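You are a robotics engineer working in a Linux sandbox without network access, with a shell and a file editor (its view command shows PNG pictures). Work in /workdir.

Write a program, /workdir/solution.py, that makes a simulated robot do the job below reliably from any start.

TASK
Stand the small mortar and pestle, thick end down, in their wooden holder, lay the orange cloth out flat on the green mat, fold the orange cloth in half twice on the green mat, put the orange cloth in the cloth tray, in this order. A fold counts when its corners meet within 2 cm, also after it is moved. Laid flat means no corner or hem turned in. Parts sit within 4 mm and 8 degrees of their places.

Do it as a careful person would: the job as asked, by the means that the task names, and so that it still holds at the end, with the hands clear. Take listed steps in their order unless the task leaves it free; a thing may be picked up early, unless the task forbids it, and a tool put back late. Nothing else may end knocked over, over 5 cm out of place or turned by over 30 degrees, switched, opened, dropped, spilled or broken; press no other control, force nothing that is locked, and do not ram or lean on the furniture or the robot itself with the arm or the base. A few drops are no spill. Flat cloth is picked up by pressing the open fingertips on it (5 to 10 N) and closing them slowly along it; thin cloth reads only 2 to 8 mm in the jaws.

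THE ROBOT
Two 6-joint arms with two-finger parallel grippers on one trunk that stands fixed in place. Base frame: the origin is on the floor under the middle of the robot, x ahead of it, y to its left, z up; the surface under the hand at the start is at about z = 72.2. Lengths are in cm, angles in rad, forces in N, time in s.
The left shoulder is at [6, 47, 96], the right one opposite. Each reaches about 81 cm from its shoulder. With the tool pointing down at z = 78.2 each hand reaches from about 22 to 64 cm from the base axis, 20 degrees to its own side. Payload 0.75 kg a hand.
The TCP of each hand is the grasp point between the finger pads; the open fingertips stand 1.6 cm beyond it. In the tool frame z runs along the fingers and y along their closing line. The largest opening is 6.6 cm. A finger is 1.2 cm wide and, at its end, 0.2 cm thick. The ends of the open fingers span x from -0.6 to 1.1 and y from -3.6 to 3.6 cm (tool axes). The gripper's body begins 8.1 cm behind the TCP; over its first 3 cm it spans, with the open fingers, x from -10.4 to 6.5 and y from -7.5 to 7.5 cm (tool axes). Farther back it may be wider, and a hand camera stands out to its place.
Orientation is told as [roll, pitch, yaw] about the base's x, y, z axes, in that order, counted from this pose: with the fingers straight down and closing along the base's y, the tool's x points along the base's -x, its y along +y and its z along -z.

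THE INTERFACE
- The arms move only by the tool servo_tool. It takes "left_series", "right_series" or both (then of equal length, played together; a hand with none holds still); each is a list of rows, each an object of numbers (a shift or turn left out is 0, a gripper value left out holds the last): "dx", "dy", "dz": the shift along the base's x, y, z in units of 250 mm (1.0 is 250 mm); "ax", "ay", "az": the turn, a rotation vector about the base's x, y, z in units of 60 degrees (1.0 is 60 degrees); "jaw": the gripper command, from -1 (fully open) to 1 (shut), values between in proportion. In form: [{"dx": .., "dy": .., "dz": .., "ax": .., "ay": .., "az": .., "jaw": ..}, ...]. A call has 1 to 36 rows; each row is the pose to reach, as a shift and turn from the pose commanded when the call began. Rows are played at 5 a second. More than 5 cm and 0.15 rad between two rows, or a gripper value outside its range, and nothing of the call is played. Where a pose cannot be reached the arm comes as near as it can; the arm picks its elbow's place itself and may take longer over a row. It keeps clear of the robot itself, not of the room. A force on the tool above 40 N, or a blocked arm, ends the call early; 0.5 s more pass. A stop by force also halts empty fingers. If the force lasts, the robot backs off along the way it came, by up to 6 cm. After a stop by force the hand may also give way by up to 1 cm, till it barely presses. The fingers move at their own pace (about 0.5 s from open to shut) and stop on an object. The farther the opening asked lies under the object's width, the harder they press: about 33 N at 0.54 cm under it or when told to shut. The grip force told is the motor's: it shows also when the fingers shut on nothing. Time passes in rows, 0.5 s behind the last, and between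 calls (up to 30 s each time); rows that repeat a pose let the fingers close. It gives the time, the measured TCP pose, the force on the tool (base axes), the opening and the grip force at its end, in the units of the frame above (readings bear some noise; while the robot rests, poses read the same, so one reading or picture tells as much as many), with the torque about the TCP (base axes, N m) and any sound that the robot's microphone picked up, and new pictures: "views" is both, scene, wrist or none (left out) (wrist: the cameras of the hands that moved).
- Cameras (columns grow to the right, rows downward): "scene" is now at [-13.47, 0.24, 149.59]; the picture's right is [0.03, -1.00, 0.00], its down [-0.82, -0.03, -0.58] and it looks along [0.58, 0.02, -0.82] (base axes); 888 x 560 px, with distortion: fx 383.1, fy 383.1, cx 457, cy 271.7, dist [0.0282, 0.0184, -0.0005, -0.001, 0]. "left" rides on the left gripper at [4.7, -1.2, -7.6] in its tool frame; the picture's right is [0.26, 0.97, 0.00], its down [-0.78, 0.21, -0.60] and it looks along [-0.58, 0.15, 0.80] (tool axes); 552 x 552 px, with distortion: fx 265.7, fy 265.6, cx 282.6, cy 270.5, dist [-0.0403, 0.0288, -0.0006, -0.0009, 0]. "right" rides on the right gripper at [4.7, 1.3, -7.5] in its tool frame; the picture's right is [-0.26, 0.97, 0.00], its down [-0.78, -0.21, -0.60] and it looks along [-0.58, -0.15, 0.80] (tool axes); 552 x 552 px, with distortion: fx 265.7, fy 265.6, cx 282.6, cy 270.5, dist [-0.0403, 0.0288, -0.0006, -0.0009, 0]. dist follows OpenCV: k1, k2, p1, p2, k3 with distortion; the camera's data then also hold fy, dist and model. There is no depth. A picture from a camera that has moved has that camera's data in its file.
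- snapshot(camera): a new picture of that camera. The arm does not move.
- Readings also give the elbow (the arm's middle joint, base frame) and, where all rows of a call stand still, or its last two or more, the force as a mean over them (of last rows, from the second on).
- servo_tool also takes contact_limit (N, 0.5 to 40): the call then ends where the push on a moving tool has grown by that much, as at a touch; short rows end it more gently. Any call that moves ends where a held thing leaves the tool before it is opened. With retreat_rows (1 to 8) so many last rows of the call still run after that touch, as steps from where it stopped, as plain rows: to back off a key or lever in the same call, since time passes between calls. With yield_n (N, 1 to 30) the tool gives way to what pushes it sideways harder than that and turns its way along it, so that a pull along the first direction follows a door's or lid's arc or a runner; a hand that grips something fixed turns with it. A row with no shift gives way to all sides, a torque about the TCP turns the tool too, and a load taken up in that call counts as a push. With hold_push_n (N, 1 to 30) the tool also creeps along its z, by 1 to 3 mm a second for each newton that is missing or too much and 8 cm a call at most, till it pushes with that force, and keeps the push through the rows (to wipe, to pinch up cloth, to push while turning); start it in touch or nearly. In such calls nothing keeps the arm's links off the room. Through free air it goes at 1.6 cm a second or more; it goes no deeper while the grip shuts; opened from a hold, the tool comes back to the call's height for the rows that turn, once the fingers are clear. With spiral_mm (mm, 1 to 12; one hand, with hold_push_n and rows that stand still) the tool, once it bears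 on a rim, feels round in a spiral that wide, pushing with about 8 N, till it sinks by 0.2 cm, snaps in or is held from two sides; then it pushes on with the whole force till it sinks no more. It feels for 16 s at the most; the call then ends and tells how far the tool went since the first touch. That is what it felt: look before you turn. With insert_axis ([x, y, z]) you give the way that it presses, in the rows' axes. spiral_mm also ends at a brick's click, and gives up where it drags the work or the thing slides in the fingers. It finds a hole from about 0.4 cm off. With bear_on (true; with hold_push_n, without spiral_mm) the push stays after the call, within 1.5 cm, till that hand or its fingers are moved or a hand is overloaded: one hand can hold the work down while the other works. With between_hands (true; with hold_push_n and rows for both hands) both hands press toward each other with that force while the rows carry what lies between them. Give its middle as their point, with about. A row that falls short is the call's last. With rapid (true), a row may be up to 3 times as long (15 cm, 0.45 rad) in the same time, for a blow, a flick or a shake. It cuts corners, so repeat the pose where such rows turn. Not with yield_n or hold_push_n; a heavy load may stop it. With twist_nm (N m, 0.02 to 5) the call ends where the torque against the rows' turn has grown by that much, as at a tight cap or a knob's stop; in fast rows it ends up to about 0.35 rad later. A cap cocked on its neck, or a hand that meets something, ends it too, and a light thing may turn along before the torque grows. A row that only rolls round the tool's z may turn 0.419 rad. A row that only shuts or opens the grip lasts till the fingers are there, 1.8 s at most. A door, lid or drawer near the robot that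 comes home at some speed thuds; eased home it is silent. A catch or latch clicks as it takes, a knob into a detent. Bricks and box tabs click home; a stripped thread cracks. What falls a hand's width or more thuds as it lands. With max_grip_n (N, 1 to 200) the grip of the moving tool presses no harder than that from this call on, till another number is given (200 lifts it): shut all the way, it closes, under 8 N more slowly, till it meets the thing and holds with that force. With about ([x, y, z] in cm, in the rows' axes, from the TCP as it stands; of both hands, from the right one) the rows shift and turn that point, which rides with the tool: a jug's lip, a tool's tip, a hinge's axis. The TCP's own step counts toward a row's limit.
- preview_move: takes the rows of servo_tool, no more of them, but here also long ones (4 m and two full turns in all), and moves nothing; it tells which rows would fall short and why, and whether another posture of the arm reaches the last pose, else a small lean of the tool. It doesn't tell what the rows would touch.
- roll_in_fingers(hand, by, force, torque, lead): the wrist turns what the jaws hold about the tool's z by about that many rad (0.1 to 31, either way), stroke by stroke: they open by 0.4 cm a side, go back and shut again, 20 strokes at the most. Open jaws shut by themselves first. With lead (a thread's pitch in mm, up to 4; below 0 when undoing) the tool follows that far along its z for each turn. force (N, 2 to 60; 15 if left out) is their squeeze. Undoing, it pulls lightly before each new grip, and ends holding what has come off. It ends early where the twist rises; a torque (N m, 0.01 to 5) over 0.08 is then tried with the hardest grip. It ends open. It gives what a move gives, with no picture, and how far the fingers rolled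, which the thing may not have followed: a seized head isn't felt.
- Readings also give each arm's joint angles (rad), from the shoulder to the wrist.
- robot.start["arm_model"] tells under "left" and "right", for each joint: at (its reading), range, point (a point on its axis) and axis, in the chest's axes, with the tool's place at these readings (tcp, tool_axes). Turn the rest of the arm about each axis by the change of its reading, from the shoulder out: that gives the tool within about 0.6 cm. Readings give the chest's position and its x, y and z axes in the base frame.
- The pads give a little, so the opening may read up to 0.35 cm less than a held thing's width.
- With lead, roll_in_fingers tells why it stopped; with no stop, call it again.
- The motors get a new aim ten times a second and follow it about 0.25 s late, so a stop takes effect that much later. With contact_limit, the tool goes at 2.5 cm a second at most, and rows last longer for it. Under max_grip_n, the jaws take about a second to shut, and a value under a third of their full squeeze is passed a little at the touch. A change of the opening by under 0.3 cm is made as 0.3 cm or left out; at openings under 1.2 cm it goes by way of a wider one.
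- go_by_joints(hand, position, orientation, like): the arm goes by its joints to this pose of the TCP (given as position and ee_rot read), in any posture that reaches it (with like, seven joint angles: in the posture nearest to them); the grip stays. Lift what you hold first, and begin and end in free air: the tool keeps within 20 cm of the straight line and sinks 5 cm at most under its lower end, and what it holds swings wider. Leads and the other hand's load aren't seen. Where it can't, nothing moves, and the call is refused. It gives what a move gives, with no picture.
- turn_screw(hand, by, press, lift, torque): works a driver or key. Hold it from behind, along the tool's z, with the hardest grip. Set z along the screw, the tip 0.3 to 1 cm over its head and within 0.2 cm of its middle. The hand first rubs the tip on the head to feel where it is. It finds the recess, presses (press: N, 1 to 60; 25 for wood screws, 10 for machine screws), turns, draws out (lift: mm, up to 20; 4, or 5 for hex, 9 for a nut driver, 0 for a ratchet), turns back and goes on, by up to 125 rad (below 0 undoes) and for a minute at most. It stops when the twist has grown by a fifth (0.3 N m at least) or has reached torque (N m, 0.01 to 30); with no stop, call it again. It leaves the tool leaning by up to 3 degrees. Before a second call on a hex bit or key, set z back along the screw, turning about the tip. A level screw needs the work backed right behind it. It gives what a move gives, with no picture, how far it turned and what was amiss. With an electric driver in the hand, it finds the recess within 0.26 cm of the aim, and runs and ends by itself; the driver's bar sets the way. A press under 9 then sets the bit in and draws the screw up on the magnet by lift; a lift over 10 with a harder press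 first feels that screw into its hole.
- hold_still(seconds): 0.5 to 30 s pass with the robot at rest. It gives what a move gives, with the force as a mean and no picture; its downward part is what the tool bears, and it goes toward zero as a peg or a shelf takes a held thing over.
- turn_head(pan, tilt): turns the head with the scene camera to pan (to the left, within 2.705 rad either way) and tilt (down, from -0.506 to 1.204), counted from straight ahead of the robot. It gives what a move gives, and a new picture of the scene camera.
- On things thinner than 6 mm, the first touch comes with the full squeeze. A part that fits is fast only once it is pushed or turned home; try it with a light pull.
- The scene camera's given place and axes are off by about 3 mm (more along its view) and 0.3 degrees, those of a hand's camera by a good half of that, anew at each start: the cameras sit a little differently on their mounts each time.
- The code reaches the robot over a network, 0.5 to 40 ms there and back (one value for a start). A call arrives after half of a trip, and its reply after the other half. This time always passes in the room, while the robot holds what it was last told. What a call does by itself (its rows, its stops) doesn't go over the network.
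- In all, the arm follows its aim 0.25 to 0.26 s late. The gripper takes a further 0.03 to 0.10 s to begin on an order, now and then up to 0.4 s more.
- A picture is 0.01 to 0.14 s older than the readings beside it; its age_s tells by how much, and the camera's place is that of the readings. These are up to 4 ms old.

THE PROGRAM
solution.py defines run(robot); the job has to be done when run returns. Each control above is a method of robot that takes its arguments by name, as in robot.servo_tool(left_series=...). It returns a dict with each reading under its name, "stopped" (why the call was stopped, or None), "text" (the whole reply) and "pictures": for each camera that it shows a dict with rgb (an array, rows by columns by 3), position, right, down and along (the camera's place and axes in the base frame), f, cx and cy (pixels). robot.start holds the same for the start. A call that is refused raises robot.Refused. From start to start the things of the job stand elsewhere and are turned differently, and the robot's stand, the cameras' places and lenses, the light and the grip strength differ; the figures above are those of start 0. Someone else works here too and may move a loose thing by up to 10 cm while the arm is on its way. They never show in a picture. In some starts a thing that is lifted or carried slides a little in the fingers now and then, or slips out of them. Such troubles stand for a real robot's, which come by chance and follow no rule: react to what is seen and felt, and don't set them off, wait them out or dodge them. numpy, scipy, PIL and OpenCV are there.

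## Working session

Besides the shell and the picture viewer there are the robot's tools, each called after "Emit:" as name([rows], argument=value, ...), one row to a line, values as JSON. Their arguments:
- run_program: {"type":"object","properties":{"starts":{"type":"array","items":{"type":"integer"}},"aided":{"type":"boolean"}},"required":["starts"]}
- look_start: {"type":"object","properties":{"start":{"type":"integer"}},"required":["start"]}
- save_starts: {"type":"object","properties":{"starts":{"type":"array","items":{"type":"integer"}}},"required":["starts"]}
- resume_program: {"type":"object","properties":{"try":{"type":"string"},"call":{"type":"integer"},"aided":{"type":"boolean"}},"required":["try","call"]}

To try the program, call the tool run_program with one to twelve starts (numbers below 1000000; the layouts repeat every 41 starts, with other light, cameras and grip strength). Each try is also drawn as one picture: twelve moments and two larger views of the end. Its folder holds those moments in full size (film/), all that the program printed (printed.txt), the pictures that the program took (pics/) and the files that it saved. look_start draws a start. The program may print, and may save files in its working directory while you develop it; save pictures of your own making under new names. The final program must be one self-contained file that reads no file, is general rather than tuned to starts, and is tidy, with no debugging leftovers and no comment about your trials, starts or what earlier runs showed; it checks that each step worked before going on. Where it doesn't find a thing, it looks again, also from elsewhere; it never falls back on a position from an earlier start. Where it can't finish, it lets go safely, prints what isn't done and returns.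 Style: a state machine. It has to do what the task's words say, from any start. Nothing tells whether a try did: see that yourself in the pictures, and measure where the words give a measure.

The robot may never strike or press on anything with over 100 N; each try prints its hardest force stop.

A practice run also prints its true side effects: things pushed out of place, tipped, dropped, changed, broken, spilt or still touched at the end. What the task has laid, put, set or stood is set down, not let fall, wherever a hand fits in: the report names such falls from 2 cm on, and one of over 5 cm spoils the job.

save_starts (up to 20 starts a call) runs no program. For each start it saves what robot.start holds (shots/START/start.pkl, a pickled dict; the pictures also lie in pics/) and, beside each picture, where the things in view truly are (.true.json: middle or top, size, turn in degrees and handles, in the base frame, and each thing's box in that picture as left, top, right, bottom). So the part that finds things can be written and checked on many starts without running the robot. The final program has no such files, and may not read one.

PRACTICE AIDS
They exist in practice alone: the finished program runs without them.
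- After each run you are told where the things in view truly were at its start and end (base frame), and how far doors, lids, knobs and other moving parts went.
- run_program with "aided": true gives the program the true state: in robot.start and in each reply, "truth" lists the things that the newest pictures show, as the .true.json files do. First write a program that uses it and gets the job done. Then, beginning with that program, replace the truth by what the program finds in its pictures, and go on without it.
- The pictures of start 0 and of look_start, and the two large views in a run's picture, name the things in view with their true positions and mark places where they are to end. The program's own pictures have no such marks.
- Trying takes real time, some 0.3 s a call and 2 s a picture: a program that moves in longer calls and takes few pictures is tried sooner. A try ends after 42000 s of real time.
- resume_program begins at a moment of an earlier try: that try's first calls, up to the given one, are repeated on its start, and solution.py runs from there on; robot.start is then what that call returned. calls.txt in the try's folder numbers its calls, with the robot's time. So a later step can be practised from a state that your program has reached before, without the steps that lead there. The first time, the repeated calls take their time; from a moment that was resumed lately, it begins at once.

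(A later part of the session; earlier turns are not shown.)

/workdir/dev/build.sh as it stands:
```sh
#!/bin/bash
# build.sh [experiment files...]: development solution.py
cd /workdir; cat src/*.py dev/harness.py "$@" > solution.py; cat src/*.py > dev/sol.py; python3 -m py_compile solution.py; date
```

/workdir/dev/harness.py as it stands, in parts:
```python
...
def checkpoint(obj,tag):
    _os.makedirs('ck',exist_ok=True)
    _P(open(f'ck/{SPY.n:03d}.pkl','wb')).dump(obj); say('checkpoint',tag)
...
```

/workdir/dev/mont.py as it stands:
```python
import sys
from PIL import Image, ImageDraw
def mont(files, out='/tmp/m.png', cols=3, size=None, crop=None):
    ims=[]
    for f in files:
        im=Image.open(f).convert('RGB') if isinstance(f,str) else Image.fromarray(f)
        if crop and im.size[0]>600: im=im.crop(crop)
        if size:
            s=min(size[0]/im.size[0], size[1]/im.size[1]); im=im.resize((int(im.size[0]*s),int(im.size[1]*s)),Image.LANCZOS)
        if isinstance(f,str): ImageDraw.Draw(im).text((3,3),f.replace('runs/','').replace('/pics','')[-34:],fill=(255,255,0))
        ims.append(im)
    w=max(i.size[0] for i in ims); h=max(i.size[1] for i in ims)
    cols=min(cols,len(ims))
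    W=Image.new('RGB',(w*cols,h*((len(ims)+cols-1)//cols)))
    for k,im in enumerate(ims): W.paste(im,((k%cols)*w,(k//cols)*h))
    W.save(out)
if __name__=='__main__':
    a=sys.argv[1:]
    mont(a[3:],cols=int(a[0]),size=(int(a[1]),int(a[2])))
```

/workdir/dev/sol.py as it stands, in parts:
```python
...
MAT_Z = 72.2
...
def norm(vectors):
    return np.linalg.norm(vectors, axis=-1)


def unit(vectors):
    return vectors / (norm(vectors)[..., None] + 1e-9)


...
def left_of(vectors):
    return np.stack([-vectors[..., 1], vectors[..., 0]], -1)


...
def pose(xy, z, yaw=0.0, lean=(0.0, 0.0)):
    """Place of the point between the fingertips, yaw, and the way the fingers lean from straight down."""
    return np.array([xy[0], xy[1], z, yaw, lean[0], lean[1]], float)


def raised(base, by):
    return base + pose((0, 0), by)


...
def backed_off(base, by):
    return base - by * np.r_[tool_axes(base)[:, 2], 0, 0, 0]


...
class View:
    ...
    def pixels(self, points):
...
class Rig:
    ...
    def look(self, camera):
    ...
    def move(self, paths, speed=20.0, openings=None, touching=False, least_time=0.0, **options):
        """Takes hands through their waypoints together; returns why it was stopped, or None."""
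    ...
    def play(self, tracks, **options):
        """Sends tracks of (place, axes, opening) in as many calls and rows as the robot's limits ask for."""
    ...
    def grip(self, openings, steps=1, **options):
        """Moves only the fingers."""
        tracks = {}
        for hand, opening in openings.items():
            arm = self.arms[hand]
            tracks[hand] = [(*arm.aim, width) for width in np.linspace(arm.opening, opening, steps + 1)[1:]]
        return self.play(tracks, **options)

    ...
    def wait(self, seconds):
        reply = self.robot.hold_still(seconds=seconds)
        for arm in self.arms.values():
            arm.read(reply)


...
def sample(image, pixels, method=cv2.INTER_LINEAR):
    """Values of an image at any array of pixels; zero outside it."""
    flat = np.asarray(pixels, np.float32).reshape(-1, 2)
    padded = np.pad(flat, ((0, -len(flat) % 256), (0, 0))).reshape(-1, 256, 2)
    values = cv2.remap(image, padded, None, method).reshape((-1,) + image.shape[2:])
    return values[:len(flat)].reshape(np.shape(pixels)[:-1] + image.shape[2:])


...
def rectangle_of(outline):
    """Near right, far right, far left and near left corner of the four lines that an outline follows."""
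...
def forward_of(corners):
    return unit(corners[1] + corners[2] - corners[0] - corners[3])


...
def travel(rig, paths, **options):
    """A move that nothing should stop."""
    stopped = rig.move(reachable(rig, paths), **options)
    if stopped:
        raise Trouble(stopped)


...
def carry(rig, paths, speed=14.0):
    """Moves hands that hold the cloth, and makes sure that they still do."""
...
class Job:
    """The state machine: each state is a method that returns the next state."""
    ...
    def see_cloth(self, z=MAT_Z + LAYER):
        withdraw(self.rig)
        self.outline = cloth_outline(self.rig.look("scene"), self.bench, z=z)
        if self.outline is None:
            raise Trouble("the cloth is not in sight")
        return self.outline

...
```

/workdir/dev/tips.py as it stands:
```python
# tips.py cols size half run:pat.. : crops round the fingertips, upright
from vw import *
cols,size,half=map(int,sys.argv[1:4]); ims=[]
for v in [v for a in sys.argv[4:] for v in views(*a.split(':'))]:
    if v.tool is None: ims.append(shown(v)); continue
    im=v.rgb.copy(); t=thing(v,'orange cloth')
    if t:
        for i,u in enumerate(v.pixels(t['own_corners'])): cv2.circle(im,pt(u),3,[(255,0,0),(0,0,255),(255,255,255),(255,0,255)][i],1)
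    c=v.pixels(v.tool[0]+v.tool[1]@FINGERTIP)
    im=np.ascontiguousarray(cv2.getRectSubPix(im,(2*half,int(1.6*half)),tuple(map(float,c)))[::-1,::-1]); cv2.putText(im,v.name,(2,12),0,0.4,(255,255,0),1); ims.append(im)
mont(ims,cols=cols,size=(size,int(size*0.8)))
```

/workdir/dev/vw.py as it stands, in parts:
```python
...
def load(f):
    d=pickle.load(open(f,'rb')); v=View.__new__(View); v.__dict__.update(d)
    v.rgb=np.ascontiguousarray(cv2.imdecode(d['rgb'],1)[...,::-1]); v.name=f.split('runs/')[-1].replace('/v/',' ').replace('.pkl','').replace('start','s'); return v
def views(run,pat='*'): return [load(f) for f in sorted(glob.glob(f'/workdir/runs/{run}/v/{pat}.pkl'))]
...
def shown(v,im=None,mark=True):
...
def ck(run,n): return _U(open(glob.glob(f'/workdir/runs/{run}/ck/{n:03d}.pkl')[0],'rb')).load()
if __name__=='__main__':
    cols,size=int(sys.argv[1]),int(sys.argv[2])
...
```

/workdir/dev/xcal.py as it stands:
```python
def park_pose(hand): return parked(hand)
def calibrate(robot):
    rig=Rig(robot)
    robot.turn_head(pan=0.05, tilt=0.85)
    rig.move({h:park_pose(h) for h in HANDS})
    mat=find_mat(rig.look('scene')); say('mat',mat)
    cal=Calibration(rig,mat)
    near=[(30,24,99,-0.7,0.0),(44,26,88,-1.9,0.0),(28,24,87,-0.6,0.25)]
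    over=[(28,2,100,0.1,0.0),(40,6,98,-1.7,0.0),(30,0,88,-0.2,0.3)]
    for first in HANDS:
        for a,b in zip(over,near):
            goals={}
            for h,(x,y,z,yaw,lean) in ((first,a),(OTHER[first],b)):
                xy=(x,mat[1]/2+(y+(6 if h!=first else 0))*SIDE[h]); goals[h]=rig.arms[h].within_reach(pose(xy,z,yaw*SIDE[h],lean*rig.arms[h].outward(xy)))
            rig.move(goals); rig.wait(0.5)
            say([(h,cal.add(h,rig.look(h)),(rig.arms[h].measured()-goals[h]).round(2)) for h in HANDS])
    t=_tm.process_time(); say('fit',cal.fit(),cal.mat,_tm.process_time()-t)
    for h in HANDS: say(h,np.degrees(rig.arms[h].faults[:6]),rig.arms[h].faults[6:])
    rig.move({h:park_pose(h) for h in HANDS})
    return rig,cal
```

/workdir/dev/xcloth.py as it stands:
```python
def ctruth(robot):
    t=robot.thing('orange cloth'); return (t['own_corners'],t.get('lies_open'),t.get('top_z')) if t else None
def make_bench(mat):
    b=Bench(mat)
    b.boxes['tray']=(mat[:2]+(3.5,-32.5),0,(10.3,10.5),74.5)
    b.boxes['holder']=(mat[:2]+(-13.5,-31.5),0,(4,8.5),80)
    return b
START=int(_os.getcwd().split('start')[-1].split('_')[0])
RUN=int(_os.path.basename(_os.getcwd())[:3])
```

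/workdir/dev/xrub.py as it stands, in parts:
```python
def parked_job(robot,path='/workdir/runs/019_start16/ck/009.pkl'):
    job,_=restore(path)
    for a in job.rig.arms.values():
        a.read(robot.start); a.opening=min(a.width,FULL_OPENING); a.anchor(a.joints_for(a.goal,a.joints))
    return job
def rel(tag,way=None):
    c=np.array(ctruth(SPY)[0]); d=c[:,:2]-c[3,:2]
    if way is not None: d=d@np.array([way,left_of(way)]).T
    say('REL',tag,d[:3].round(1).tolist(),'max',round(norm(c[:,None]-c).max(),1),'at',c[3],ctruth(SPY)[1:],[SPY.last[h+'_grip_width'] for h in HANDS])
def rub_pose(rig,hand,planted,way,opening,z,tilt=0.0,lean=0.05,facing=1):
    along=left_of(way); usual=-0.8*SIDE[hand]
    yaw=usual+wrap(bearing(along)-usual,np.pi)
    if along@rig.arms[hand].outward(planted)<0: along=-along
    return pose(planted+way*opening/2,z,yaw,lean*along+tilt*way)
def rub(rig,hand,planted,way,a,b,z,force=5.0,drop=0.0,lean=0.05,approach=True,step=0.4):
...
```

View /tmp/m.png

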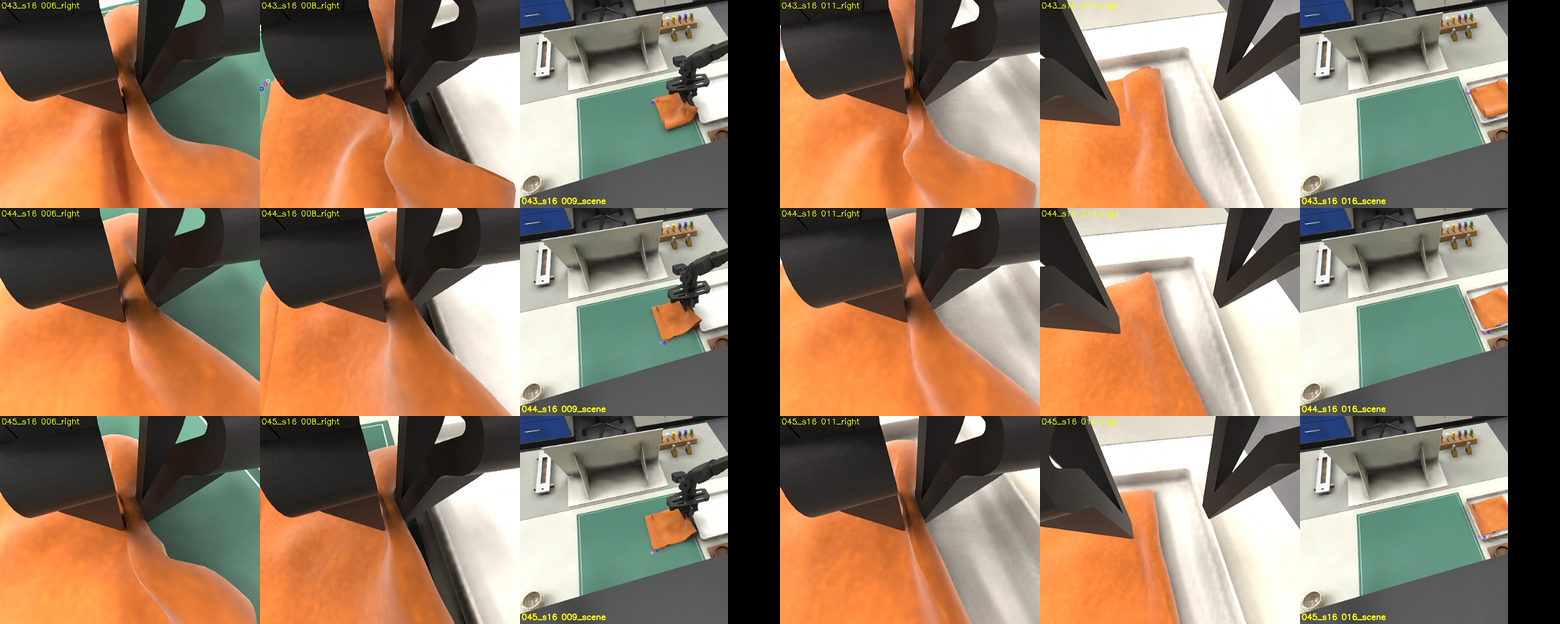

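```bash
cd /workdir
cat > dev/e19.py <<'E'
def rub2(rig,hand,mid,way,a,b,z,force,approach=True,lean=0.0):
    p=rub_pose(rig,hand,mid,way,0,z,0,lean)
    if approach:
        travel(rig,{hand:[raised(p,8),raised(p,3)]},openings={hand:a})
        rig.move({hand:raised(p,0.1)},speed=6,touching=True)
    os_=np.r_[[a]*3,np.linspace(a,b,int(abs(a-b)/0.5)+1),b,b]
    if rig.play({hand:[(*rig.arms[hand].aim,o) for o in os_]},hold_push_n=force): rig.grip({hand:b})
    return p
def main(robot):
    job=parked_job(robot); rig,bench=job.rig,job.bench
    c=rectangle_of(job.see_cloth()); ahead=forward_of(c); lft=left_of(ahead); rel('start',ahead)
    tray,_,half,rim=bench.boxes['tray']; R='right'
    kind,frm,bite,op,lean={46:('x',7.7,1.0,4.5,0),47:('x',7.7,1.0,6.5,0),48:('w',7.7,6.0,6.6,0.6),49:('x',7.7,1.0,5.5,0)}[RUN]
    at=lambda xy,z,l=1:pose(xy,z,p[3],p[4:]-lft*lean*l)
    if kind=='w': p=rub(rig,R,c[0]+frm*ahead+bite*lft,-lft,op,0,MAT_Z+0.4,force=8,drop=-0.15); end=tray+(frm-7.7,bite-8.7)
    else: p=rub2(rig,R,c[0]+frm*ahead+bite*lft,ahead,op,0,MAT_Z+0.4,6); end=tray+(frm-7.7,bite-7.5)
    rig.look(R); rel('pinched',ahead)
    carry(rig,{R:[at(p[:2]-lft,MAT_Z+2.5),at(np.array([end[0],tray[1]+half[1]+3]),rim+2.0)]},speed=8); rig.look('scene'); rel('lifted',ahead)
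    carry(rig,{R:[at(end+(0,2),rim+1.5),at(end,rim+0.5),at(end,73.3,0.3)]},speed=8)
    rel('laid',ahead)
    if kind=='w': p=rub(rig,R,end,-lft,0.3,bite,73.0,force=3,approach=False)
    else: p=rub2(rig,R,end,ahead,0.3,op,73,3,False)
    travel(rig,{R:backed_off(p,7)}); rig.look(R); rel('released',ahead)
E
dev/build.sh dev/xcal.py dev/xcloth.py dev/xjob.py dev/xrub.py dev/e19.py
```

```text
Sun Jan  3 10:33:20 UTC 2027
```

Emit:
resume_program(try="035_start16", call=130, aided=true)

```text
start 16: the program ran to its end; ended at 247 s after 11 calls; force stops 0; side effects: none; picture: runs/046_start16/film.png
truly, at the start (base frame, cm): small cream mortar middle [24.8, 31.3, 73.7], turned -21.0 degrees; small cream pestle middle [26.2, 41.0, 75.5], turned 66.0 degrees; orange cloth middle [40.8, 33.9, 74.3], its own corners [[47.3, 31.9, 72.1], [40.1, 25.5, 72.1], [39.6, 29.5, 78.6], [41.8, 47.0, 72.2]], 22% lying open; green mat top [36.5, -2.0, 72.2], turned -90.0 degrees; cloth tray top [40.0, -34.5, 72.4], turned -90.0 degrees
truly, at the end (base frame, cm): small cream mortar middle [24.8, 31.3, 73.7], turned -21.0 degrees; small cream pestle middle [26.2, 41.0, 75.5], turned 66.0 degrees; orange cloth middle [40.9, -34.2, 72.8], its own corners [[33.0, -27.9, 72.8], [33.9, -26.1, 72.8], [34.4, -25.6, 72.6], [34.3, -25.9, 72.5]], 27% lying open; green mat top [36.5, -2.0, 72.2], turned -90.0 degrees; cloth tray top [40.0, -34.5, 72.4], turned -90.0 degrees; cloth tray middle [40.0, -34.5, 73.2], turned -90.0 degrees; wooden mortar holder middle [23.0, -33.5, 73.7], turned -90.0 degrees; brass foil cassette middle [81.5, -36.0, 74.9], turned 90.0 degrees; brass foil cassette middle [81.5, -28.5, 74.9], turned 90.0 degrees
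```

Emit:
resume_program(try="035_start16", call=130, aided=true)

```text
start 16: the program ran to its end; ended at 251 s after 11 calls; force stops 0; side effects: none; picture: runs/047_start16/film.png
truly, at the start (base frame, cm): small cream mortar middle [24.8, 31.3, 73.7], turned -21.0 degrees; small cream pestle middle [26.2, 41.0, 75.5], turned 66.0 degrees; orange cloth middle [40.8, 33.9, 74.3], its own corners [[47.3, 31.9, 72.1], [40.1, 25.5, 72.1], [39.6, 29.5, 78.6], [41.8, 47.0, 72.2]], 22% lying open; green mat top [36.5, -2.0, 72.2], turned -90.0 degrees; cloth tray top [40.0, -34.5, 72.4], turned -90.0 degrees
truly, at the end (base frame, cm): small cream mortar middle [24.8, 31.3, 73.7], turned -21.0 degrees; small cream pestle middle [26.2, 41.0, 75.5], turned 66.0 degrees; orange cloth middle [39.4, -34.4, 72.9], its own corners [[31.8, -28.4, 73.0], [31.7, -27.1, 72.8], [32.0, -26.6, 72.7], [32.0, -26.9, 72.5]], 26% lying open; green mat top [36.5, -2.0, 72.2], turned -90.0 degrees; cloth tray top [40.0, -34.5, 72.4], turned -90.0 degrees; cloth tray middle [40.0, -34.5, 73.2], turned -90.0 degrees; wooden mortar holder middle [23.0, -33.5, 73.7], turned -90.0 degrees; brass foil cassette middle [81.5, -36.0, 74.9], turned 90.0 degrees; brass foil cassette middle [81.5, -28.5, 74.9], turned 90.0 degrees
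```

Emit:
resume_program(try="035_start16", call=130, aided=true)

```text
start 16: the program ran to its end; ended at 248 s after 11 calls; force stops 0; side effects: none; picture: runs/048_start16/film.png
truly, at the start (base frame, cm): small cream mortar middle [24.8, 31.3, 73.7], turned -21.0 degrees; small cream pestle middle [26.2, 41.0, 75.5], turned 66.0 degrees; orange cloth middle [40.8, 33.9, 74.3], its own corners [[47.3, 31.9, 72.1], [40.1, 25.5, 72.1], [39.6, 29.5, 78.6], [41.8, 47.0, 72.2]], 22% lying open; green mat top [36.5, -2.0, 72.2], turned -90.0 degrees; cloth tray top [40.0, -34.5, 72.4], turned -90.0 degrees
truly, at the end (base frame, cm): small cream mortar middle [24.8, 31.3, 73.7], turned -21.0 degrees; small cream pestle middle [26.2, 41.0, 75.5], turned 66.0 degrees; orange cloth middle [39.9, -33.3, 72.8], its own corners [[32.1, -28.2, 72.9], [32.2, -26.5, 72.8], [32.4, -25.1, 72.7], [32.5, -24.9, 72.5]], 27% lying open; green mat top [36.5, -2.0, 72.2], turned -90.0 degrees; cloth tray top [40.0, -34.5, 72.4], turned -90.0 degrees; cloth tray middle [40.0, -34.5, 73.2], turned -90.0 degrees; wooden mortar holder middle [23.0, -33.5, 73.7], turned -90.0 degrees; brass foil cassette middle [81.5, -36.0, 74.9], turned 90.0 degrees; brass foil cassette middle [81.5, -28.5, 74.9], turned 90.0 degrees
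```

Emit:
resume_program(try="035_start16", call=124, aided=true)

```text
start 16: the program ran to its end; ended at 237 s after 11 calls; force stops 0; side effects: none; picture: runs/049_start16/film.png
truly, at the start (base frame, cm): small cream mortar middle [24.8, 31.3, 73.7], turned -21.0 degrees; small cream pestle middle [26.2, 41.0, 75.5], turned 66.0 degrees; orange cloth middle [40.8, 33.9, 74.3], its own corners [[47.3, 31.9, 72.1], [40.1, 25.5, 72.1], [39.6, 29.5, 78.6], [41.8, 47.0, 72.2]], 22% lying open; green mat top [36.5, -2.0, 72.2], turned -90.0 degrees; cloth tray top [40.0, -34.5, 72.4], turned -90.0 degrees
truly, at the end (base frame, cm): small cream mortar middle [24.8, 31.3, 73.7], turned -21.0 degrees; small cream pestle middle [26.2, 41.0, 75.5], turned 66.0 degrees; orange cloth middle [41.5, -30.3, 73.2], its own corners [[45.5, -26.6, 73.7], [46.7, -26.6, 73.8], [40.6, -16.8, 72.5], [40.6, -16.7, 72.3]], 32% lying open; green mat top [36.5, -2.0, 72.2], turned -90.0 degrees; cloth tray top [40.0, -34.5, 72.4], turned -90.0 degrees; cloth tray middle [40.0, -34.5, 73.2], turned -90.0 degrees; wooden mortar holder middle [23.0, -33.5, 73.7], turned -90.0 degrees; brass foil cassette middle [81.5, -36.0, 74.9], turned 90.0 degrees; brass foil cassette middle [81.5, -28.5, 74.9], turned 90.0 degrees
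```

```bash
cd /workdir && dev/lg '04[6-9]*' 'REL|STOP|TEXT|Err|Troub' 200; python3 dev/tips.py 6 260 200 '04[6-9]*:0?[!1]*'
```

```text
== 046_start16
[1 t=225 r=1] REL start [[0.1, -1.6], [-0.4, -0.8], [0.0, 0.1]] max 1.8 at [31.9 -2.6 72.3] 0.27, 73.8 [6.6, 6.45]
[5 t=236 r=32] REL pinched [[-0.4, -2.2], [-0.5, -0.6], [0.1, 0.2]] max 2.4 at [32.6 -3.3 72.3] 0.24, 76.2 [6.6, 0.21]
[7 t=238 r=40] REL lifted [[-0.8, -2.0], [-0.6, -0.5], [0.1, 0.2]] max 2.4 at [34.2 -6.8 72.3] 0.24, 77.2 [6.6, 0.21]
[8 t=242 r=56] REL laid [[-1.7, -2.1], [-0.5, -0.2], [0.1, 0.3]] max 3.0 at [ 34.3 -25.8 72.5] 0.25, 75.3 [6.6, 0.21]
[11 t=247 r=79] REL released [[-1.5, -1.8], [-0.4, -0.2], [0.1, 0.3]] max 2.7 at [ 34.3 -25.9 72.5] 0.27, 74.2 [6.6, 4.5]
== 047_start16
[1 t=225 r=1] REL start [[0.1, -1.6], [-0.4, -0.8], [0.0, 0.1]] max 1.8 at [31.9 -2.6 72.3] 0.27, 73.8 [6.6, 6.45]
[5 t=240 r=51] REL pinched [[0.1, -1.8], [-0.4, -0.9], [0.0, 0.2]] max 2.0 at [32. -3.7 72.3] 0.22, 75.9 [6.6, 0.62]
[7 t=242 r=60] REL lifted [[-0.3, -1.6], [-0.6, -0.6], [0.0, 0.2]] max 1.8 at [32.2 -7.7 72.3] 0.21, 78.4 [6.6, 0.52]
[8 t=245 r=80] REL laid [[-0.6, -1.8], [-0.5, -0.5], [0.0, 0.4]] max 2.4 at [ 32.2 -27.4 72.5] 0.22, 76.7 [6.6, 0.52]
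[11 t=251 r=107] REL released [[-0.4, -1.5], [-0.3, -0.2], [0.0, 0.3]] max 1.8 at [ 32. -26.9 72.5] 0.26, 75.0 [6.6, 6.53]
== 048_start16
[1 t=225 r=1] REL start [[0.1, -1.6], [-0.4, -0.8], [0.0, 0.1]] max 1.8 at [31.9 -2.6 72.3] 0.27, 73.8 [6.6, 6.45]
[5 t=235 r=31] REL pinched [[0.0, -2.2], [-0.4, -0.8], [0.0, 0.1]] max 2.3 at [31.9 -2.2 72.3] 0.23, 75.4 [6.6, 0.86]
[7 t=238 r=49] REL lifted [[-0.3, -2.4], [-0.2, -0.9], [0.1, 0.1]] max 2.5 at [ 32.6 -10. 72.3] 0.2, 79.5 [6.6, 0.52]
[8 t=242 r=70] REL laid [[-0.9, -3.1], [-0.6, -1.4], [-0.1, -0.2]] max 3.3 at [ 32.7 -25.2 72.5] 0.23, 76.6 [6.6, 0.52]
[11 t=248 r=100] REL released [[-0.8, -3.2], [-0.5, -1.6], [-0.1, -0.2]] max 3.3 at [ 32.5 -24.9 72.5] 0.27, 74.8 [6.6, 6.01]
== 049_start16
[1 t=209 r=1] REL start [[-1.3, -0.3], [-0.7, 0.3], [0.2, -0.1]] max 1.6 at [50.4 9.9 72.3] 0.27, 73.9 [6.6, 4.03]
[5 t=224 r=57] REL pinched [[-0.8, -0.7], [-0.1, -0.3], [0.2, -0.0]] max 1.3 at [50.7 10. 72.3] 0.24, 74.7 [6.6, 0.44]
[7 t=227 r=75] REL lifted [[2.3, -11.6], [3.1, -11.4], [0.1, 0.1]] max 11.9 at [44.3 3.2 72.3] 0.32, 77.0 [6.6, 0.29]
[8 t=231 r=98] REL laid [[4.0, -10.6], [5.2, -10.9], [0.0, 0.0]] max 12.2 at [ 40.8 -16.6 72.3] 0.31, 75.4 [6.6, 0.29]
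[11 t=237 r=128] REL released [[4.4, -10.1], [5.6, -10.2], [-0.0, -0.1]] max 11.7 at [ 40.6 -16.7 72.3] 0.32, 75.2 [6.6, 5.51]
```

View /tmp/m.png

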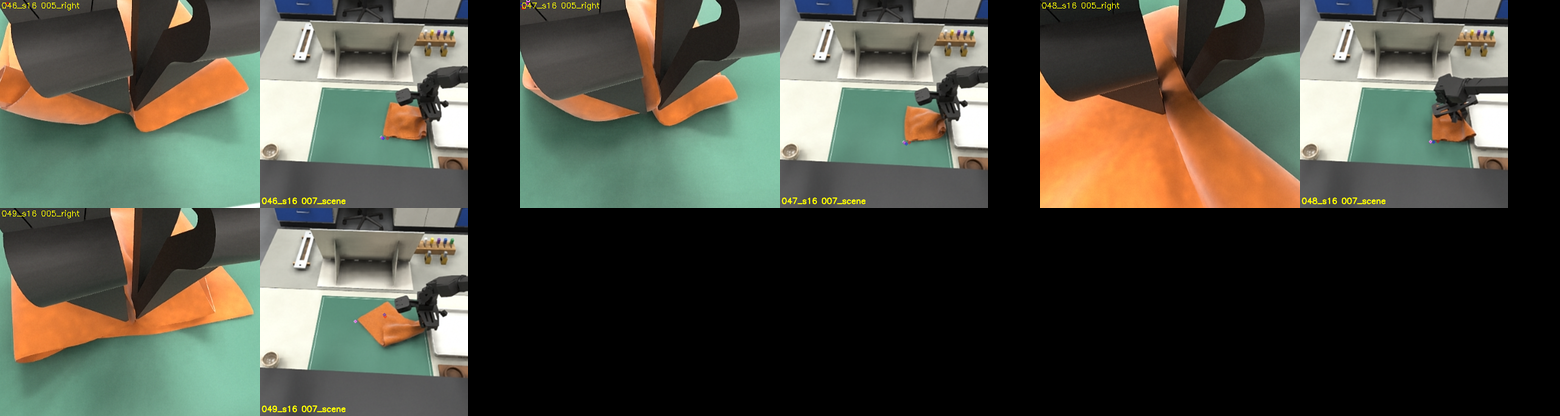

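```bash
cd /workdir
cat shots/0/pics/*scene*.true.json | python3 -c "
import json,sys
for t in json.load(sys.stdin):
    if any(k in str(t.get('name')) for k in ('mortar','pestle','tray')): print(t)" ; ls shots/0/pics start0/pics; python3 - <<'E'
import pickle
d=pickle.load(open('/workdir/runs/003_start0/log.pkl','rb')); print(type(d),len(d))
E
```

```text
shots/0/pics:
000_left.json
000_left.png
000_left.true.json
000_right.json
000_right.png
000_right.true.json
000_scene.json
000_scene.png
000_scene.true.json

start0/pics:
000_left.json
000_left.png
000_right.json
000_right.png
000_scene.json
000_scene.png
<class 'list'> 63Traceback (most recent call last):
  File "<string>", line 4, in <module>
    if any(k in str(t.get('name')) for k in ('mortar','pestle','tray')): print(t)
       ~~~^^^^^^^^^^^^^^^^^^^^^^^^^^^^^^^^^^^^^^^^^^^^^^^^^^^^^^^^^^^^^
  File "<string>", line 4, in <genexpr>
    if any(k in str(t.get('name')) for k in ('mortar','pestle','tray')): print(t)
                    ^^^^^
AttributeError: 'str' object has no attribute 'get'
```

View /workdir/start0/pics/000_scene.png

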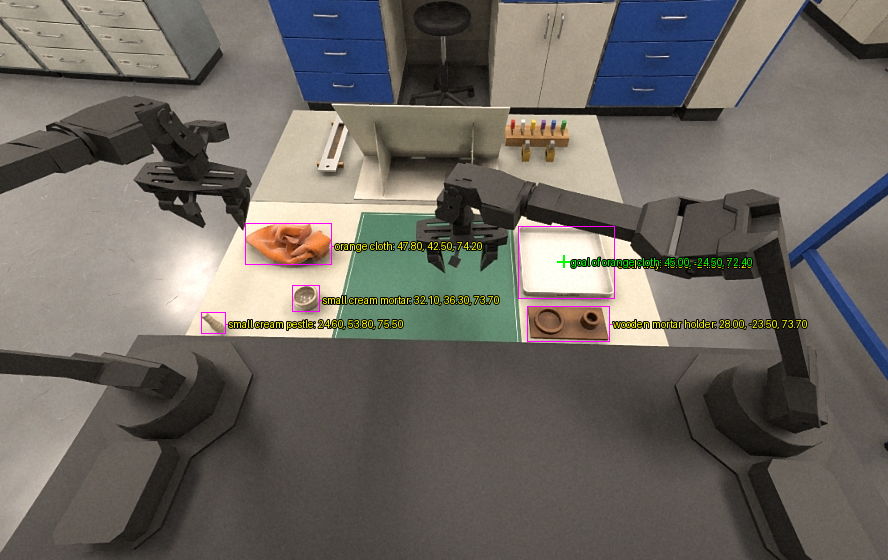

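```bash
cd /workdir && python3 - <<'E'
import json,pickle,numpy as np
d=json.load(open('shots/0/pics/000_scene.true.json'))
th=d['things'] if 'things' in d else d
print(d.keys())
for t in th:
    if any(k in t['name'] for k in ('mortar','pestle','tray')): print(t)
for s in range(20):
    T={}
    for c in ('scene','left','right'):
        for t in json.load(open(f'shots/{s}/pics/000_{c}.true.json'))['things']: T[t['name']]=t
    g=lambda n:(lambda t:(t.get('middle') or t.get('top'))[:2] if t else None)(T.get(n))
    print(s,'mat',g('green mat'),'mor',g('small cream mortar'),'pes',g('small cream pestle'),'cloth',g('orange cloth'),'hold',g('wooden mortar holder'))
L=pickle.load(open('runs/003_start0/log.pkl','rb'))
print([type(x) for x in L[5]], [ (list(x.keys()) if isinstance(x,dict) else x) for x in L[5]])
E
```

```text
dict_keys(['time_s', 'things'])
{'name': 'small cream mortar', 'centre': [32.1, 36.3, 73.7], 'size': [5.6, 5.6, 3.4], 'yaw': 0.0, 'tilt': 0, 'foot_top_z': [72.0, 75.4], 'box': [292, 285, 319, 311]}
{'name': 'small cream pestle', 'centre': [24.6, 53.8, 75.5], 'size': [2.0, 2.0, 7.0], 'yaw': 50.0, 'tilt': 0, 'foot_top_z': [72.0, 79.0], 'box': [201, 312, 225, 333]}
{'name': 'cloth tray', 'top': [45.0, -24.5, 72.4], 'size': [20.2, 19.7], 'yaw': -90.0}
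{'name': 'wooden mortar holder', 'centre': [28.0, -23.5, 73.7], 'size': [17.0, 8.0, 3.4], 'yaw': -90.0, 'tilt': 0, 'foot_top_z': [72.0, 75.4], 'box': [527, 306, 609, 341]}
{'name': 'cloth tray', 'centre': [45.0, -24.5, 73.2], 'size': [21.0, 20.5, 2.5], 'yaw': -90.0, 'tilt': 0, 'foot_top_z': [72.0, 74.5], 'box': [518, 226, 614, 298]}Traceback (most recent call last):
  File "<stdin>", line 12, in <module>
  File "<stdin>", line 11, in <lambda>
  File "<stdin>", line 11, in <lambda>
TypeError: 'NoneType' object is not subscriptable
```

```bash
cd /workdir && python3 - <<'E'
import json,pickle,numpy as np
for s in range(20):
    T={}
    for c in ('scene','left','right'):
        for t in json.load(open(f'shots/{s}/pics/000_{c}.true.json'))['things']: T[t['name']]=t
    g=lambda n:(lambda t:(t.get('centre') or t.get('top'))[:2] if t else None)(T.get(n))
    print(s,'mat',g('green mat'),'mor',g('small cream mortar'),'pes',g('small cream pestle'),'cloth',g('orange cloth'),'hold',g('wooden mortar holder'))
E
cat > dev/e20.py <<'E'
def main(robot):
    rig,cal=calibrate(robot); bench=make_bench(cal.mat)
    job=Job(robot); job.rig,job.bench=rig,bench; checkpoint((job,'cal'),'cal')
    rig.look('scene'); T={}
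    def note():
        for t in robot.truth: T[t['name']]=t
    note(); rig.look('left'); note(); rig.look('right'); note()
    m,p=(np.array(T['small cream '+n]['centre'][:2]) for n in('mortar','pestle')); h=bench.boxes['holder'][0]
    for (a,za,ya),(b,zb,yb) in zip([(m,84,-0.3),(m,78,-1.57),(p,84,-1.57),(p,80.5,0),(p+(6,0),77,0)],[(h,86,0.3),(h+(0,4),80,1.57),(h+(0,-4.5),80,0),(h+(0,-4.5),78,1.57),(h+(8,0),77,0)]):
        if za==77 and norm(a-m)<9: za=80.5
        travel(rig,{'left':[pose(a,86,ya),pose(a,max(za,79 if za==77 else za) if norm(m-p)>9 else max(za,80.5),ya)],'right':[pose(b,86,yb),pose(b,zb,yb)]}); rig.wait(0.5)
        rig.look('left'); rig.look('right')
E
dev/build.sh dev/xcal.py dev/xcloth.py dev/xjob.py dev/e20.py
```

```text
0 mat [41.5, 8.0] mor [32.1, 36.3] pes [24.6, 53.8] cloth [47.8, 42.5] hold [28.0, -23.5]
1 mat [36.5, 8.0] mor [27.0, 35.4] pes [26.9, 50.8] cloth [40.0, 44.3] hold [23.0, -23.5]
2 mat [36.5, -7.0] mor [27.3, 23.6] pes [28.9, 34.0] cloth [34.4, 29.0] hold [23.0, -38.5]
3 mat [36.5, 3.0] mor [28.4, 29.6] pes [23.9, 39.4] cloth [39.2, 35.7] hold [23.0, -28.5]
4 mat [36.5, -7.0] mor [26.1, 21.5] pes [25.9, 34.0] cloth [39.8, 30.0] hold [23.0, -38.5]
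5 mat [36.5, -7.0] mor [25.4, 21.0] pes [25.1, 28.3] cloth [40.5, 25.7] hold None
6 mat [41.5, 8.0] mor [33.3, 34.3] pes [25.7, 46.7] cloth [46.1, 40.1] hold [28.0, -23.5]
7 mat [41.5, 8.0] mor [26.0, 38.3] pes [26.4, 50.8] cloth [48.7, 43.8] hold [28.0, -23.5]
8 mat [41.5, 8.0] mor [32.5, 35.2] pes [27.6, 46.5] cloth [47.3, 43.9] hold [28.0, -23.5]
9 mat [41.5, 8.0] mor [31.2, 35.5] pes [24.6, 34.8] cloth [47.7, 41.5] hold [28.0, -23.5]
10 mat [41.5, 8.0] mor [25.7, 35.1] pes [45.6, 34.0] cloth [40.1, 44.7] hold [28.0, -23.5]
11 mat [41.5, 8.0] mor [26.0, 36.5] pes [34.3, 55.0] cloth [47.7, 42.7] hold [28.0, -23.5]
12 mat [36.5, 3.0] mor [22.4, 29.6] pes [24.2, 36.1] cloth [38.6, 37.3] hold [23.0, -28.5]
13 mat [41.5, 8.0] mor [28.1, 38.0] pes [28.9, 46.3] cloth [46.5, 43.6] hold [28.0, -23.5]
14 mat [36.5, -7.0] mor [25.1, 22.6] pes [26.8, 36.7] cloth [39.9, 27.1] hold [23.0, -38.5]
15 mat [41.5, 3.0] mor [32.1, 30.8] pes [32.1, 43.8] cloth [45.2, 36.4] hold [28.0, -28.5]
16 mat [36.5, -2.0] mor [24.8, 31.3] pes [26.2, 41.0] cloth [40.8, 33.9] hold None
17 mat [41.5, 8.0] mor [29.1, 37.8] pes [25.2, 54.1] cloth [40.6, 41.1] hold [28.0, -23.5]
18 mat [41.5, 8.0] mor [25.4, 37.5] pes [34.4, 40.6] cloth [45.5, 44.4] hold [28.0, -23.5]
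19 mat [41.5, 8.0] mor [31.7, 38.6] pes [24.6, 43.0] cloth [49.9, 42.3] hold [28.0, -23.5]
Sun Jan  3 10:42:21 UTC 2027
```

Emit:
run_program(starts=[0,2], aided=true)

```text
start 0: the program ran to its end; ended at 60 s after 51 calls; force stops 0; side effects: none; picture: runs/050_start0/film.png
truly, at the start (base frame, cm): small cream mortar middle [32.1, 36.3, 73.7], turned 0.0 degrees; small cream pestle middle [24.6, 53.8, 75.5], turned 50.0 degrees; orange cloth middle [47.8, 42.5, 74.2], its own corners [[53.9, 39.0, 72.4], [45.2, 35.8, 72.1], [47.1, 39.7, 79.6], [51.4, 54.2, 72.1]], 23% lying open; green mat top [41.5, 8.0, 72.2], turned -90.0 degrees; cloth tray top [45.0, -24.5, 72.4], turned -90.0 degrees; wooden mortar holder middle [28.0, -23.5, 73.7], turned -90.0 degrees; cloth tray middle [45.0, -24.5, 73.2], turned -90.0 degrees
truly, at the end (base frame, cm): small cream mortar middle [32.1, 36.3, 73.7], turned 0.0 degrees; small cream pestle middle [24.6, 53.8, 75.5], turned 50.0 degrees; orange cloth middle [47.8, 42.5, 74.2], its own corners [[53.9, 39.0, 72.4], [45.2, 35.8, 72.1], [47.1, 39.7, 79.6], [51.4, 54.2, 72.1]], 23% lying open; green mat top [41.5, 8.0, 72.2], turned -90.0 degrees; cloth tray top [45.0, -24.5, 72.4], turned -90.0 degrees; wooden mortar holder middle [28.0, -23.5, 73.7], turned -90.0 degrees; cloth tray middle [45.0, -24.5, 73.2], turned -90.0 degrees

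start 2: the program ran to its end; ended at 44 s after 36 calls; force stops 0; side effects: none; picture: runs/050_start2/film.png
truly, at the start (base frame, cm): small cream mortar middle [27.3, 23.6, 73.7], turned -104.0 degrees; small cream pestle middle [28.9, 34.0, 75.5], turned -71.0 degrees; orange cloth middle [34.4, 29.0, 74.3], its own corners [[40.5, 27.0, 72.3], [33.2, 20.1, 72.1], [30.8, 25.4, 75.9], [38.0, 41.0, 72.2]], 20% lying open; green mat top [36.5, -7.0, 72.2], turned -90.0 degrees; cloth tray top [40.0, -39.5, 72.4], turned -90.0 degrees; wooden mortar holder middle [23.0, -38.5, 73.7], turned -90.0 degrees
truly, at the end (base frame, cm): small cream mortar middle [27.3, 23.6, 73.7], turned -104.0 degrees; small cream pestle middle [28.9, 34.0, 75.5], turned -71.0 degrees; orange cloth middle [34.4, 29.0, 74.3], its own corners [[40.5, 27.0, 72.3], [33.2, 20.1, 72.1], [30.8, 25.4, 75.9], [38.0, 41.0, 72.2]], 20% lying open; green mat top [36.5, -7.0, 72.2], turned -90.0 degrees; cloth tray top [40.0, -39.5, 72.4], turned -90.0 degrees; wooden mortar holder middle [23.0, -38.5, 73.7], turned -90.0 degrees; cloth tray middle [40.0, -39.5, 73.2], turned -90.0 degrees
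Traceback (most recent call last):
  File "solution.py", line 1169, in run
    try: main(SPY)
         ~~~~^^^^^
  File "solution.py", line 1244, in main
    travel(rig,{'left':[pose(a,86,ya),pose(a,max(za,79 if za==77 else za) if norm(m-p)>9 else max(za,80.5),ya)],'right':[pose(b,86,yb),pose(b,zb,yb)]}); rig.wait(0.5)
    ~~~~~~^^^^^^^^^^^^^^^^^^^^^^^^^^^^^^^^^^^^^^^^^^^^^^^^^^^^^^^^^^^^^^^^^^^^^^^^^^^^^^^^^^^^^^^^^^^^^^^^^^^^^^^^^^^^^^^^^^^^^^^^^^^^^^^^^^^^^^^^^^^^^
  File "solution.py", line 789, in travel
    raise Trouble(stopped)
<run_path>.Trouble: a hand fell short
```

```bash
cd /workdir && dev/lg '050*' 'STOP|TEXT|Err|Troub|checkp' 200; ls runs/050_start0/v | tail -13 | tr '\n' ' '; cd dev; python3 -c "
from vw import *
vs=views('050_start0')[-12:]
mont([shown(v) for v in vs[0::2]+vs[1::2]],cols=4,size=(460,460))"
```

```text
== 050_start0
[28 t=36 r=35] checkpoint cal
== 050_start2
[28 t=37 r=35] checkpoint cal
[36 t=44 r=43] TEXT right hand out of reach, approached as far as the arm can: row 15 row 15: the arm would meet the robot's body; short by 0.4 cm and 0.0 rad
 raise Troublestopped
<run_path>.Trouble: a hand fell short
029_scene.pkl 030_left.pkl 031_right.pkl 034_left.pkl 035_right.pkl 038_left.pkl 039_right.pkl 042_left.pkl 043_right.pkl 046_left.pkl 047_right.pkl 050_left.pkl 051_right.pkl 
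```

View /tmp/m.png

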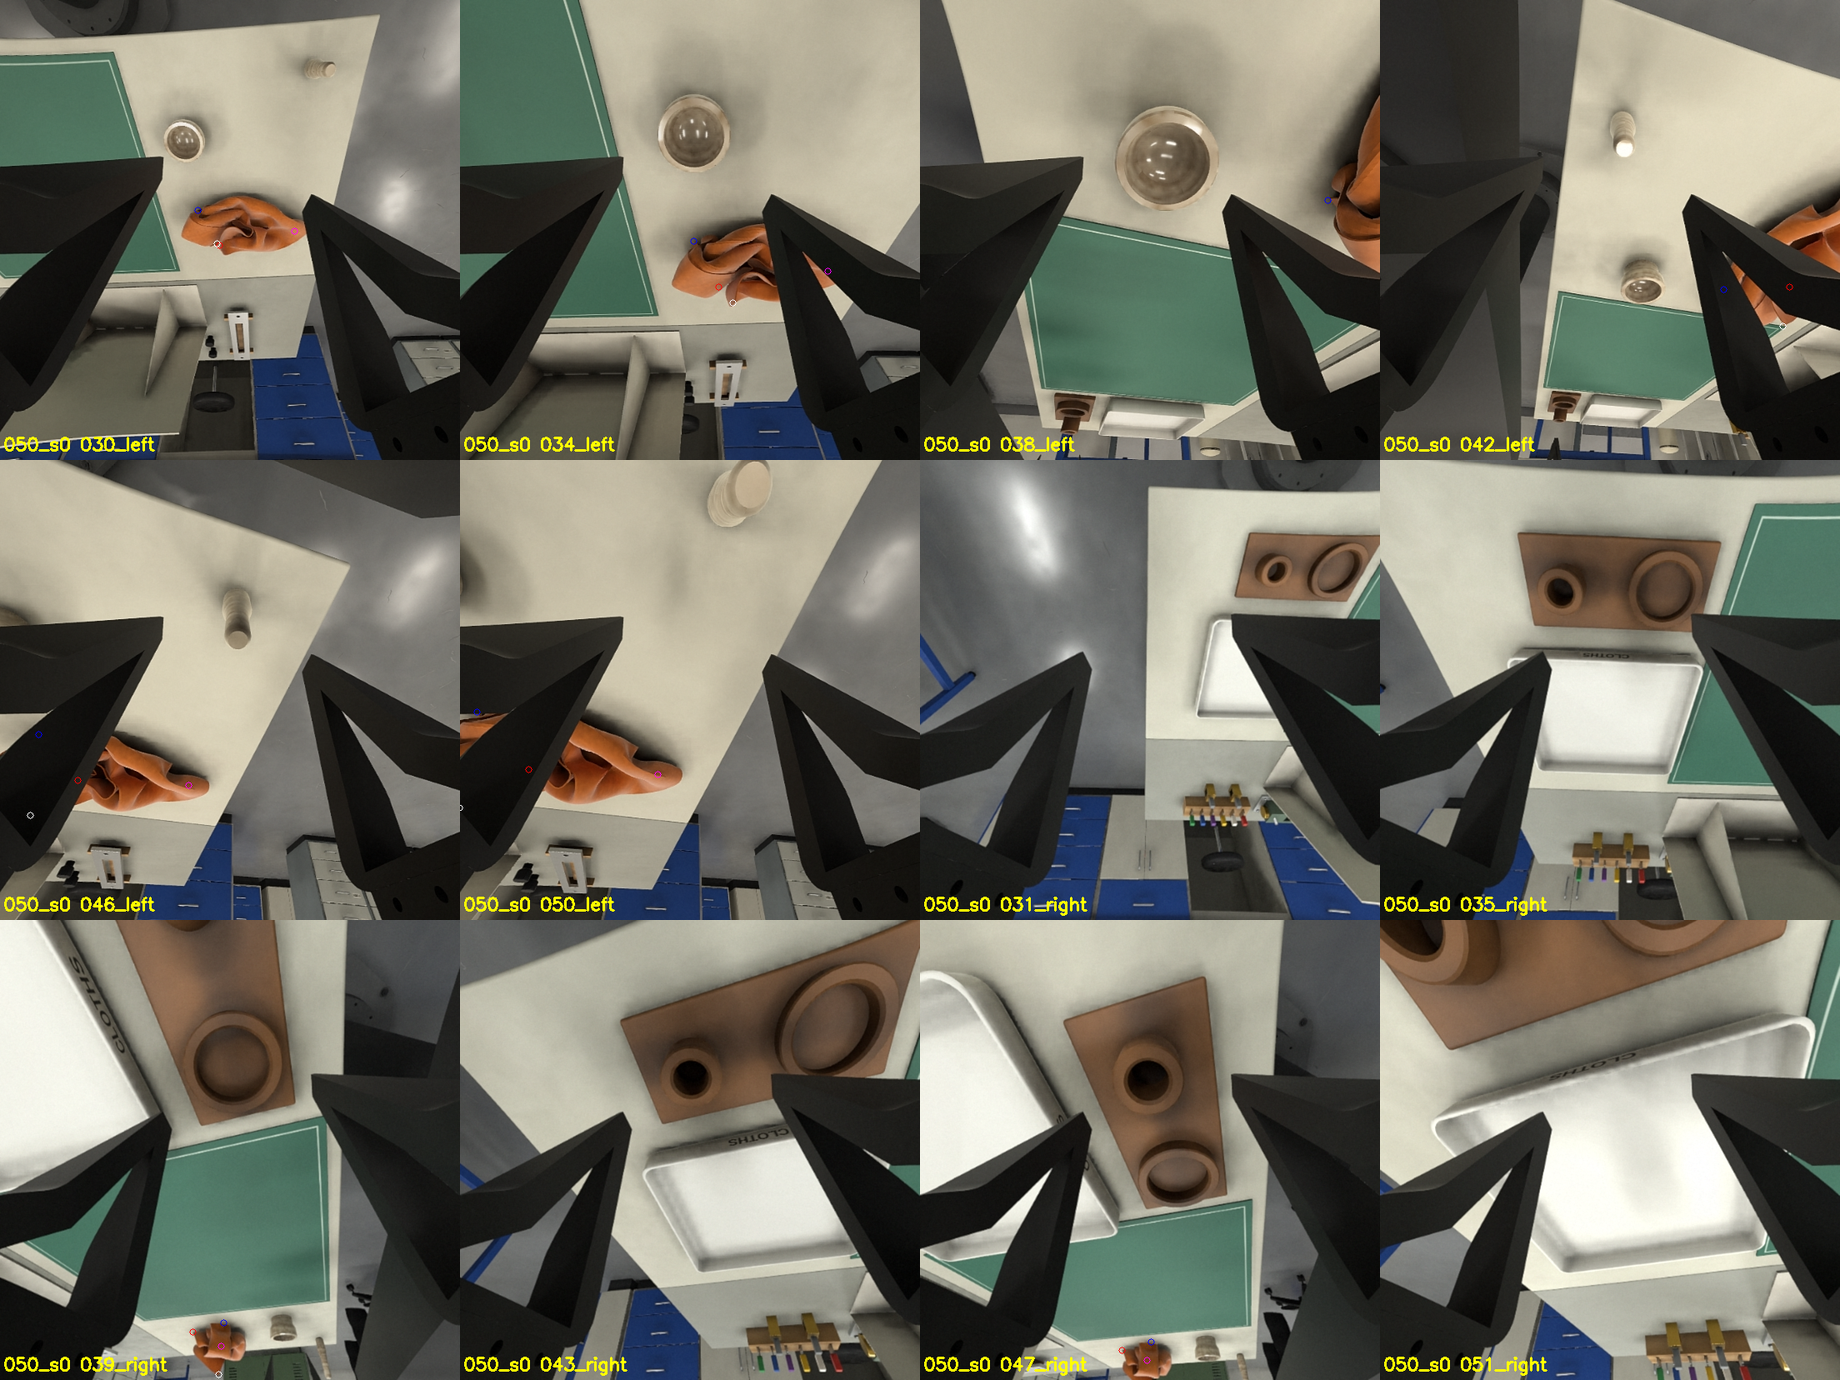

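```bash
cd /workdir/dev && cat > z.py <<'E'
from vw import *
def side(v,c,half=4.5,s=40,zc=75.5):
    w=unit(np.array(c)-v.place[:2]); r=-left_of(w)
    d=unit(np.r_[c,zc]-v.place); R=np.r_[r,0]; U=np.cross(R,d)
    a=np.arange(-half,half,1/s)
    G=np.r_[c,zc]+a[None,:,None]*R-a[:,None,None]*U
    im=np.ascontiguousarray(sample(v.rgb,v.pixels(G),cv2.INTER_CUBIC)); cv2.putText(im,v.name+' %.0f'%np.degrees(np.arcsin(-d[2])),(2,12),0,0.45,(255,0,0),1); return im
if __name__=='__main__':
    V=lambda p,r='050_start0':views(r,p+'*')[0]
    m,p,h=(32.1,36.3),(24.6,53.8),np.array((28,-23.5))
    ims=[side(V(k),p) for k in('029','039','050','046','030')]+[side(V(k),m,zc=74) for k in('029','039','042','047','038')]+[side(V(k),h+(0,d),zc=73.5) for k,d in(('038',0),('043',-4.5),('047',4),('047',-4.5),('039',4))]
    mont(ims,cols=5)
E
python3 z.py; grep fit ../runs/050_start0/log.txt
```

```text
[27 t=32 r=32] fit 0.19518978389320757 [41.58  8.06  0.  ] 0.8371265429999999
```

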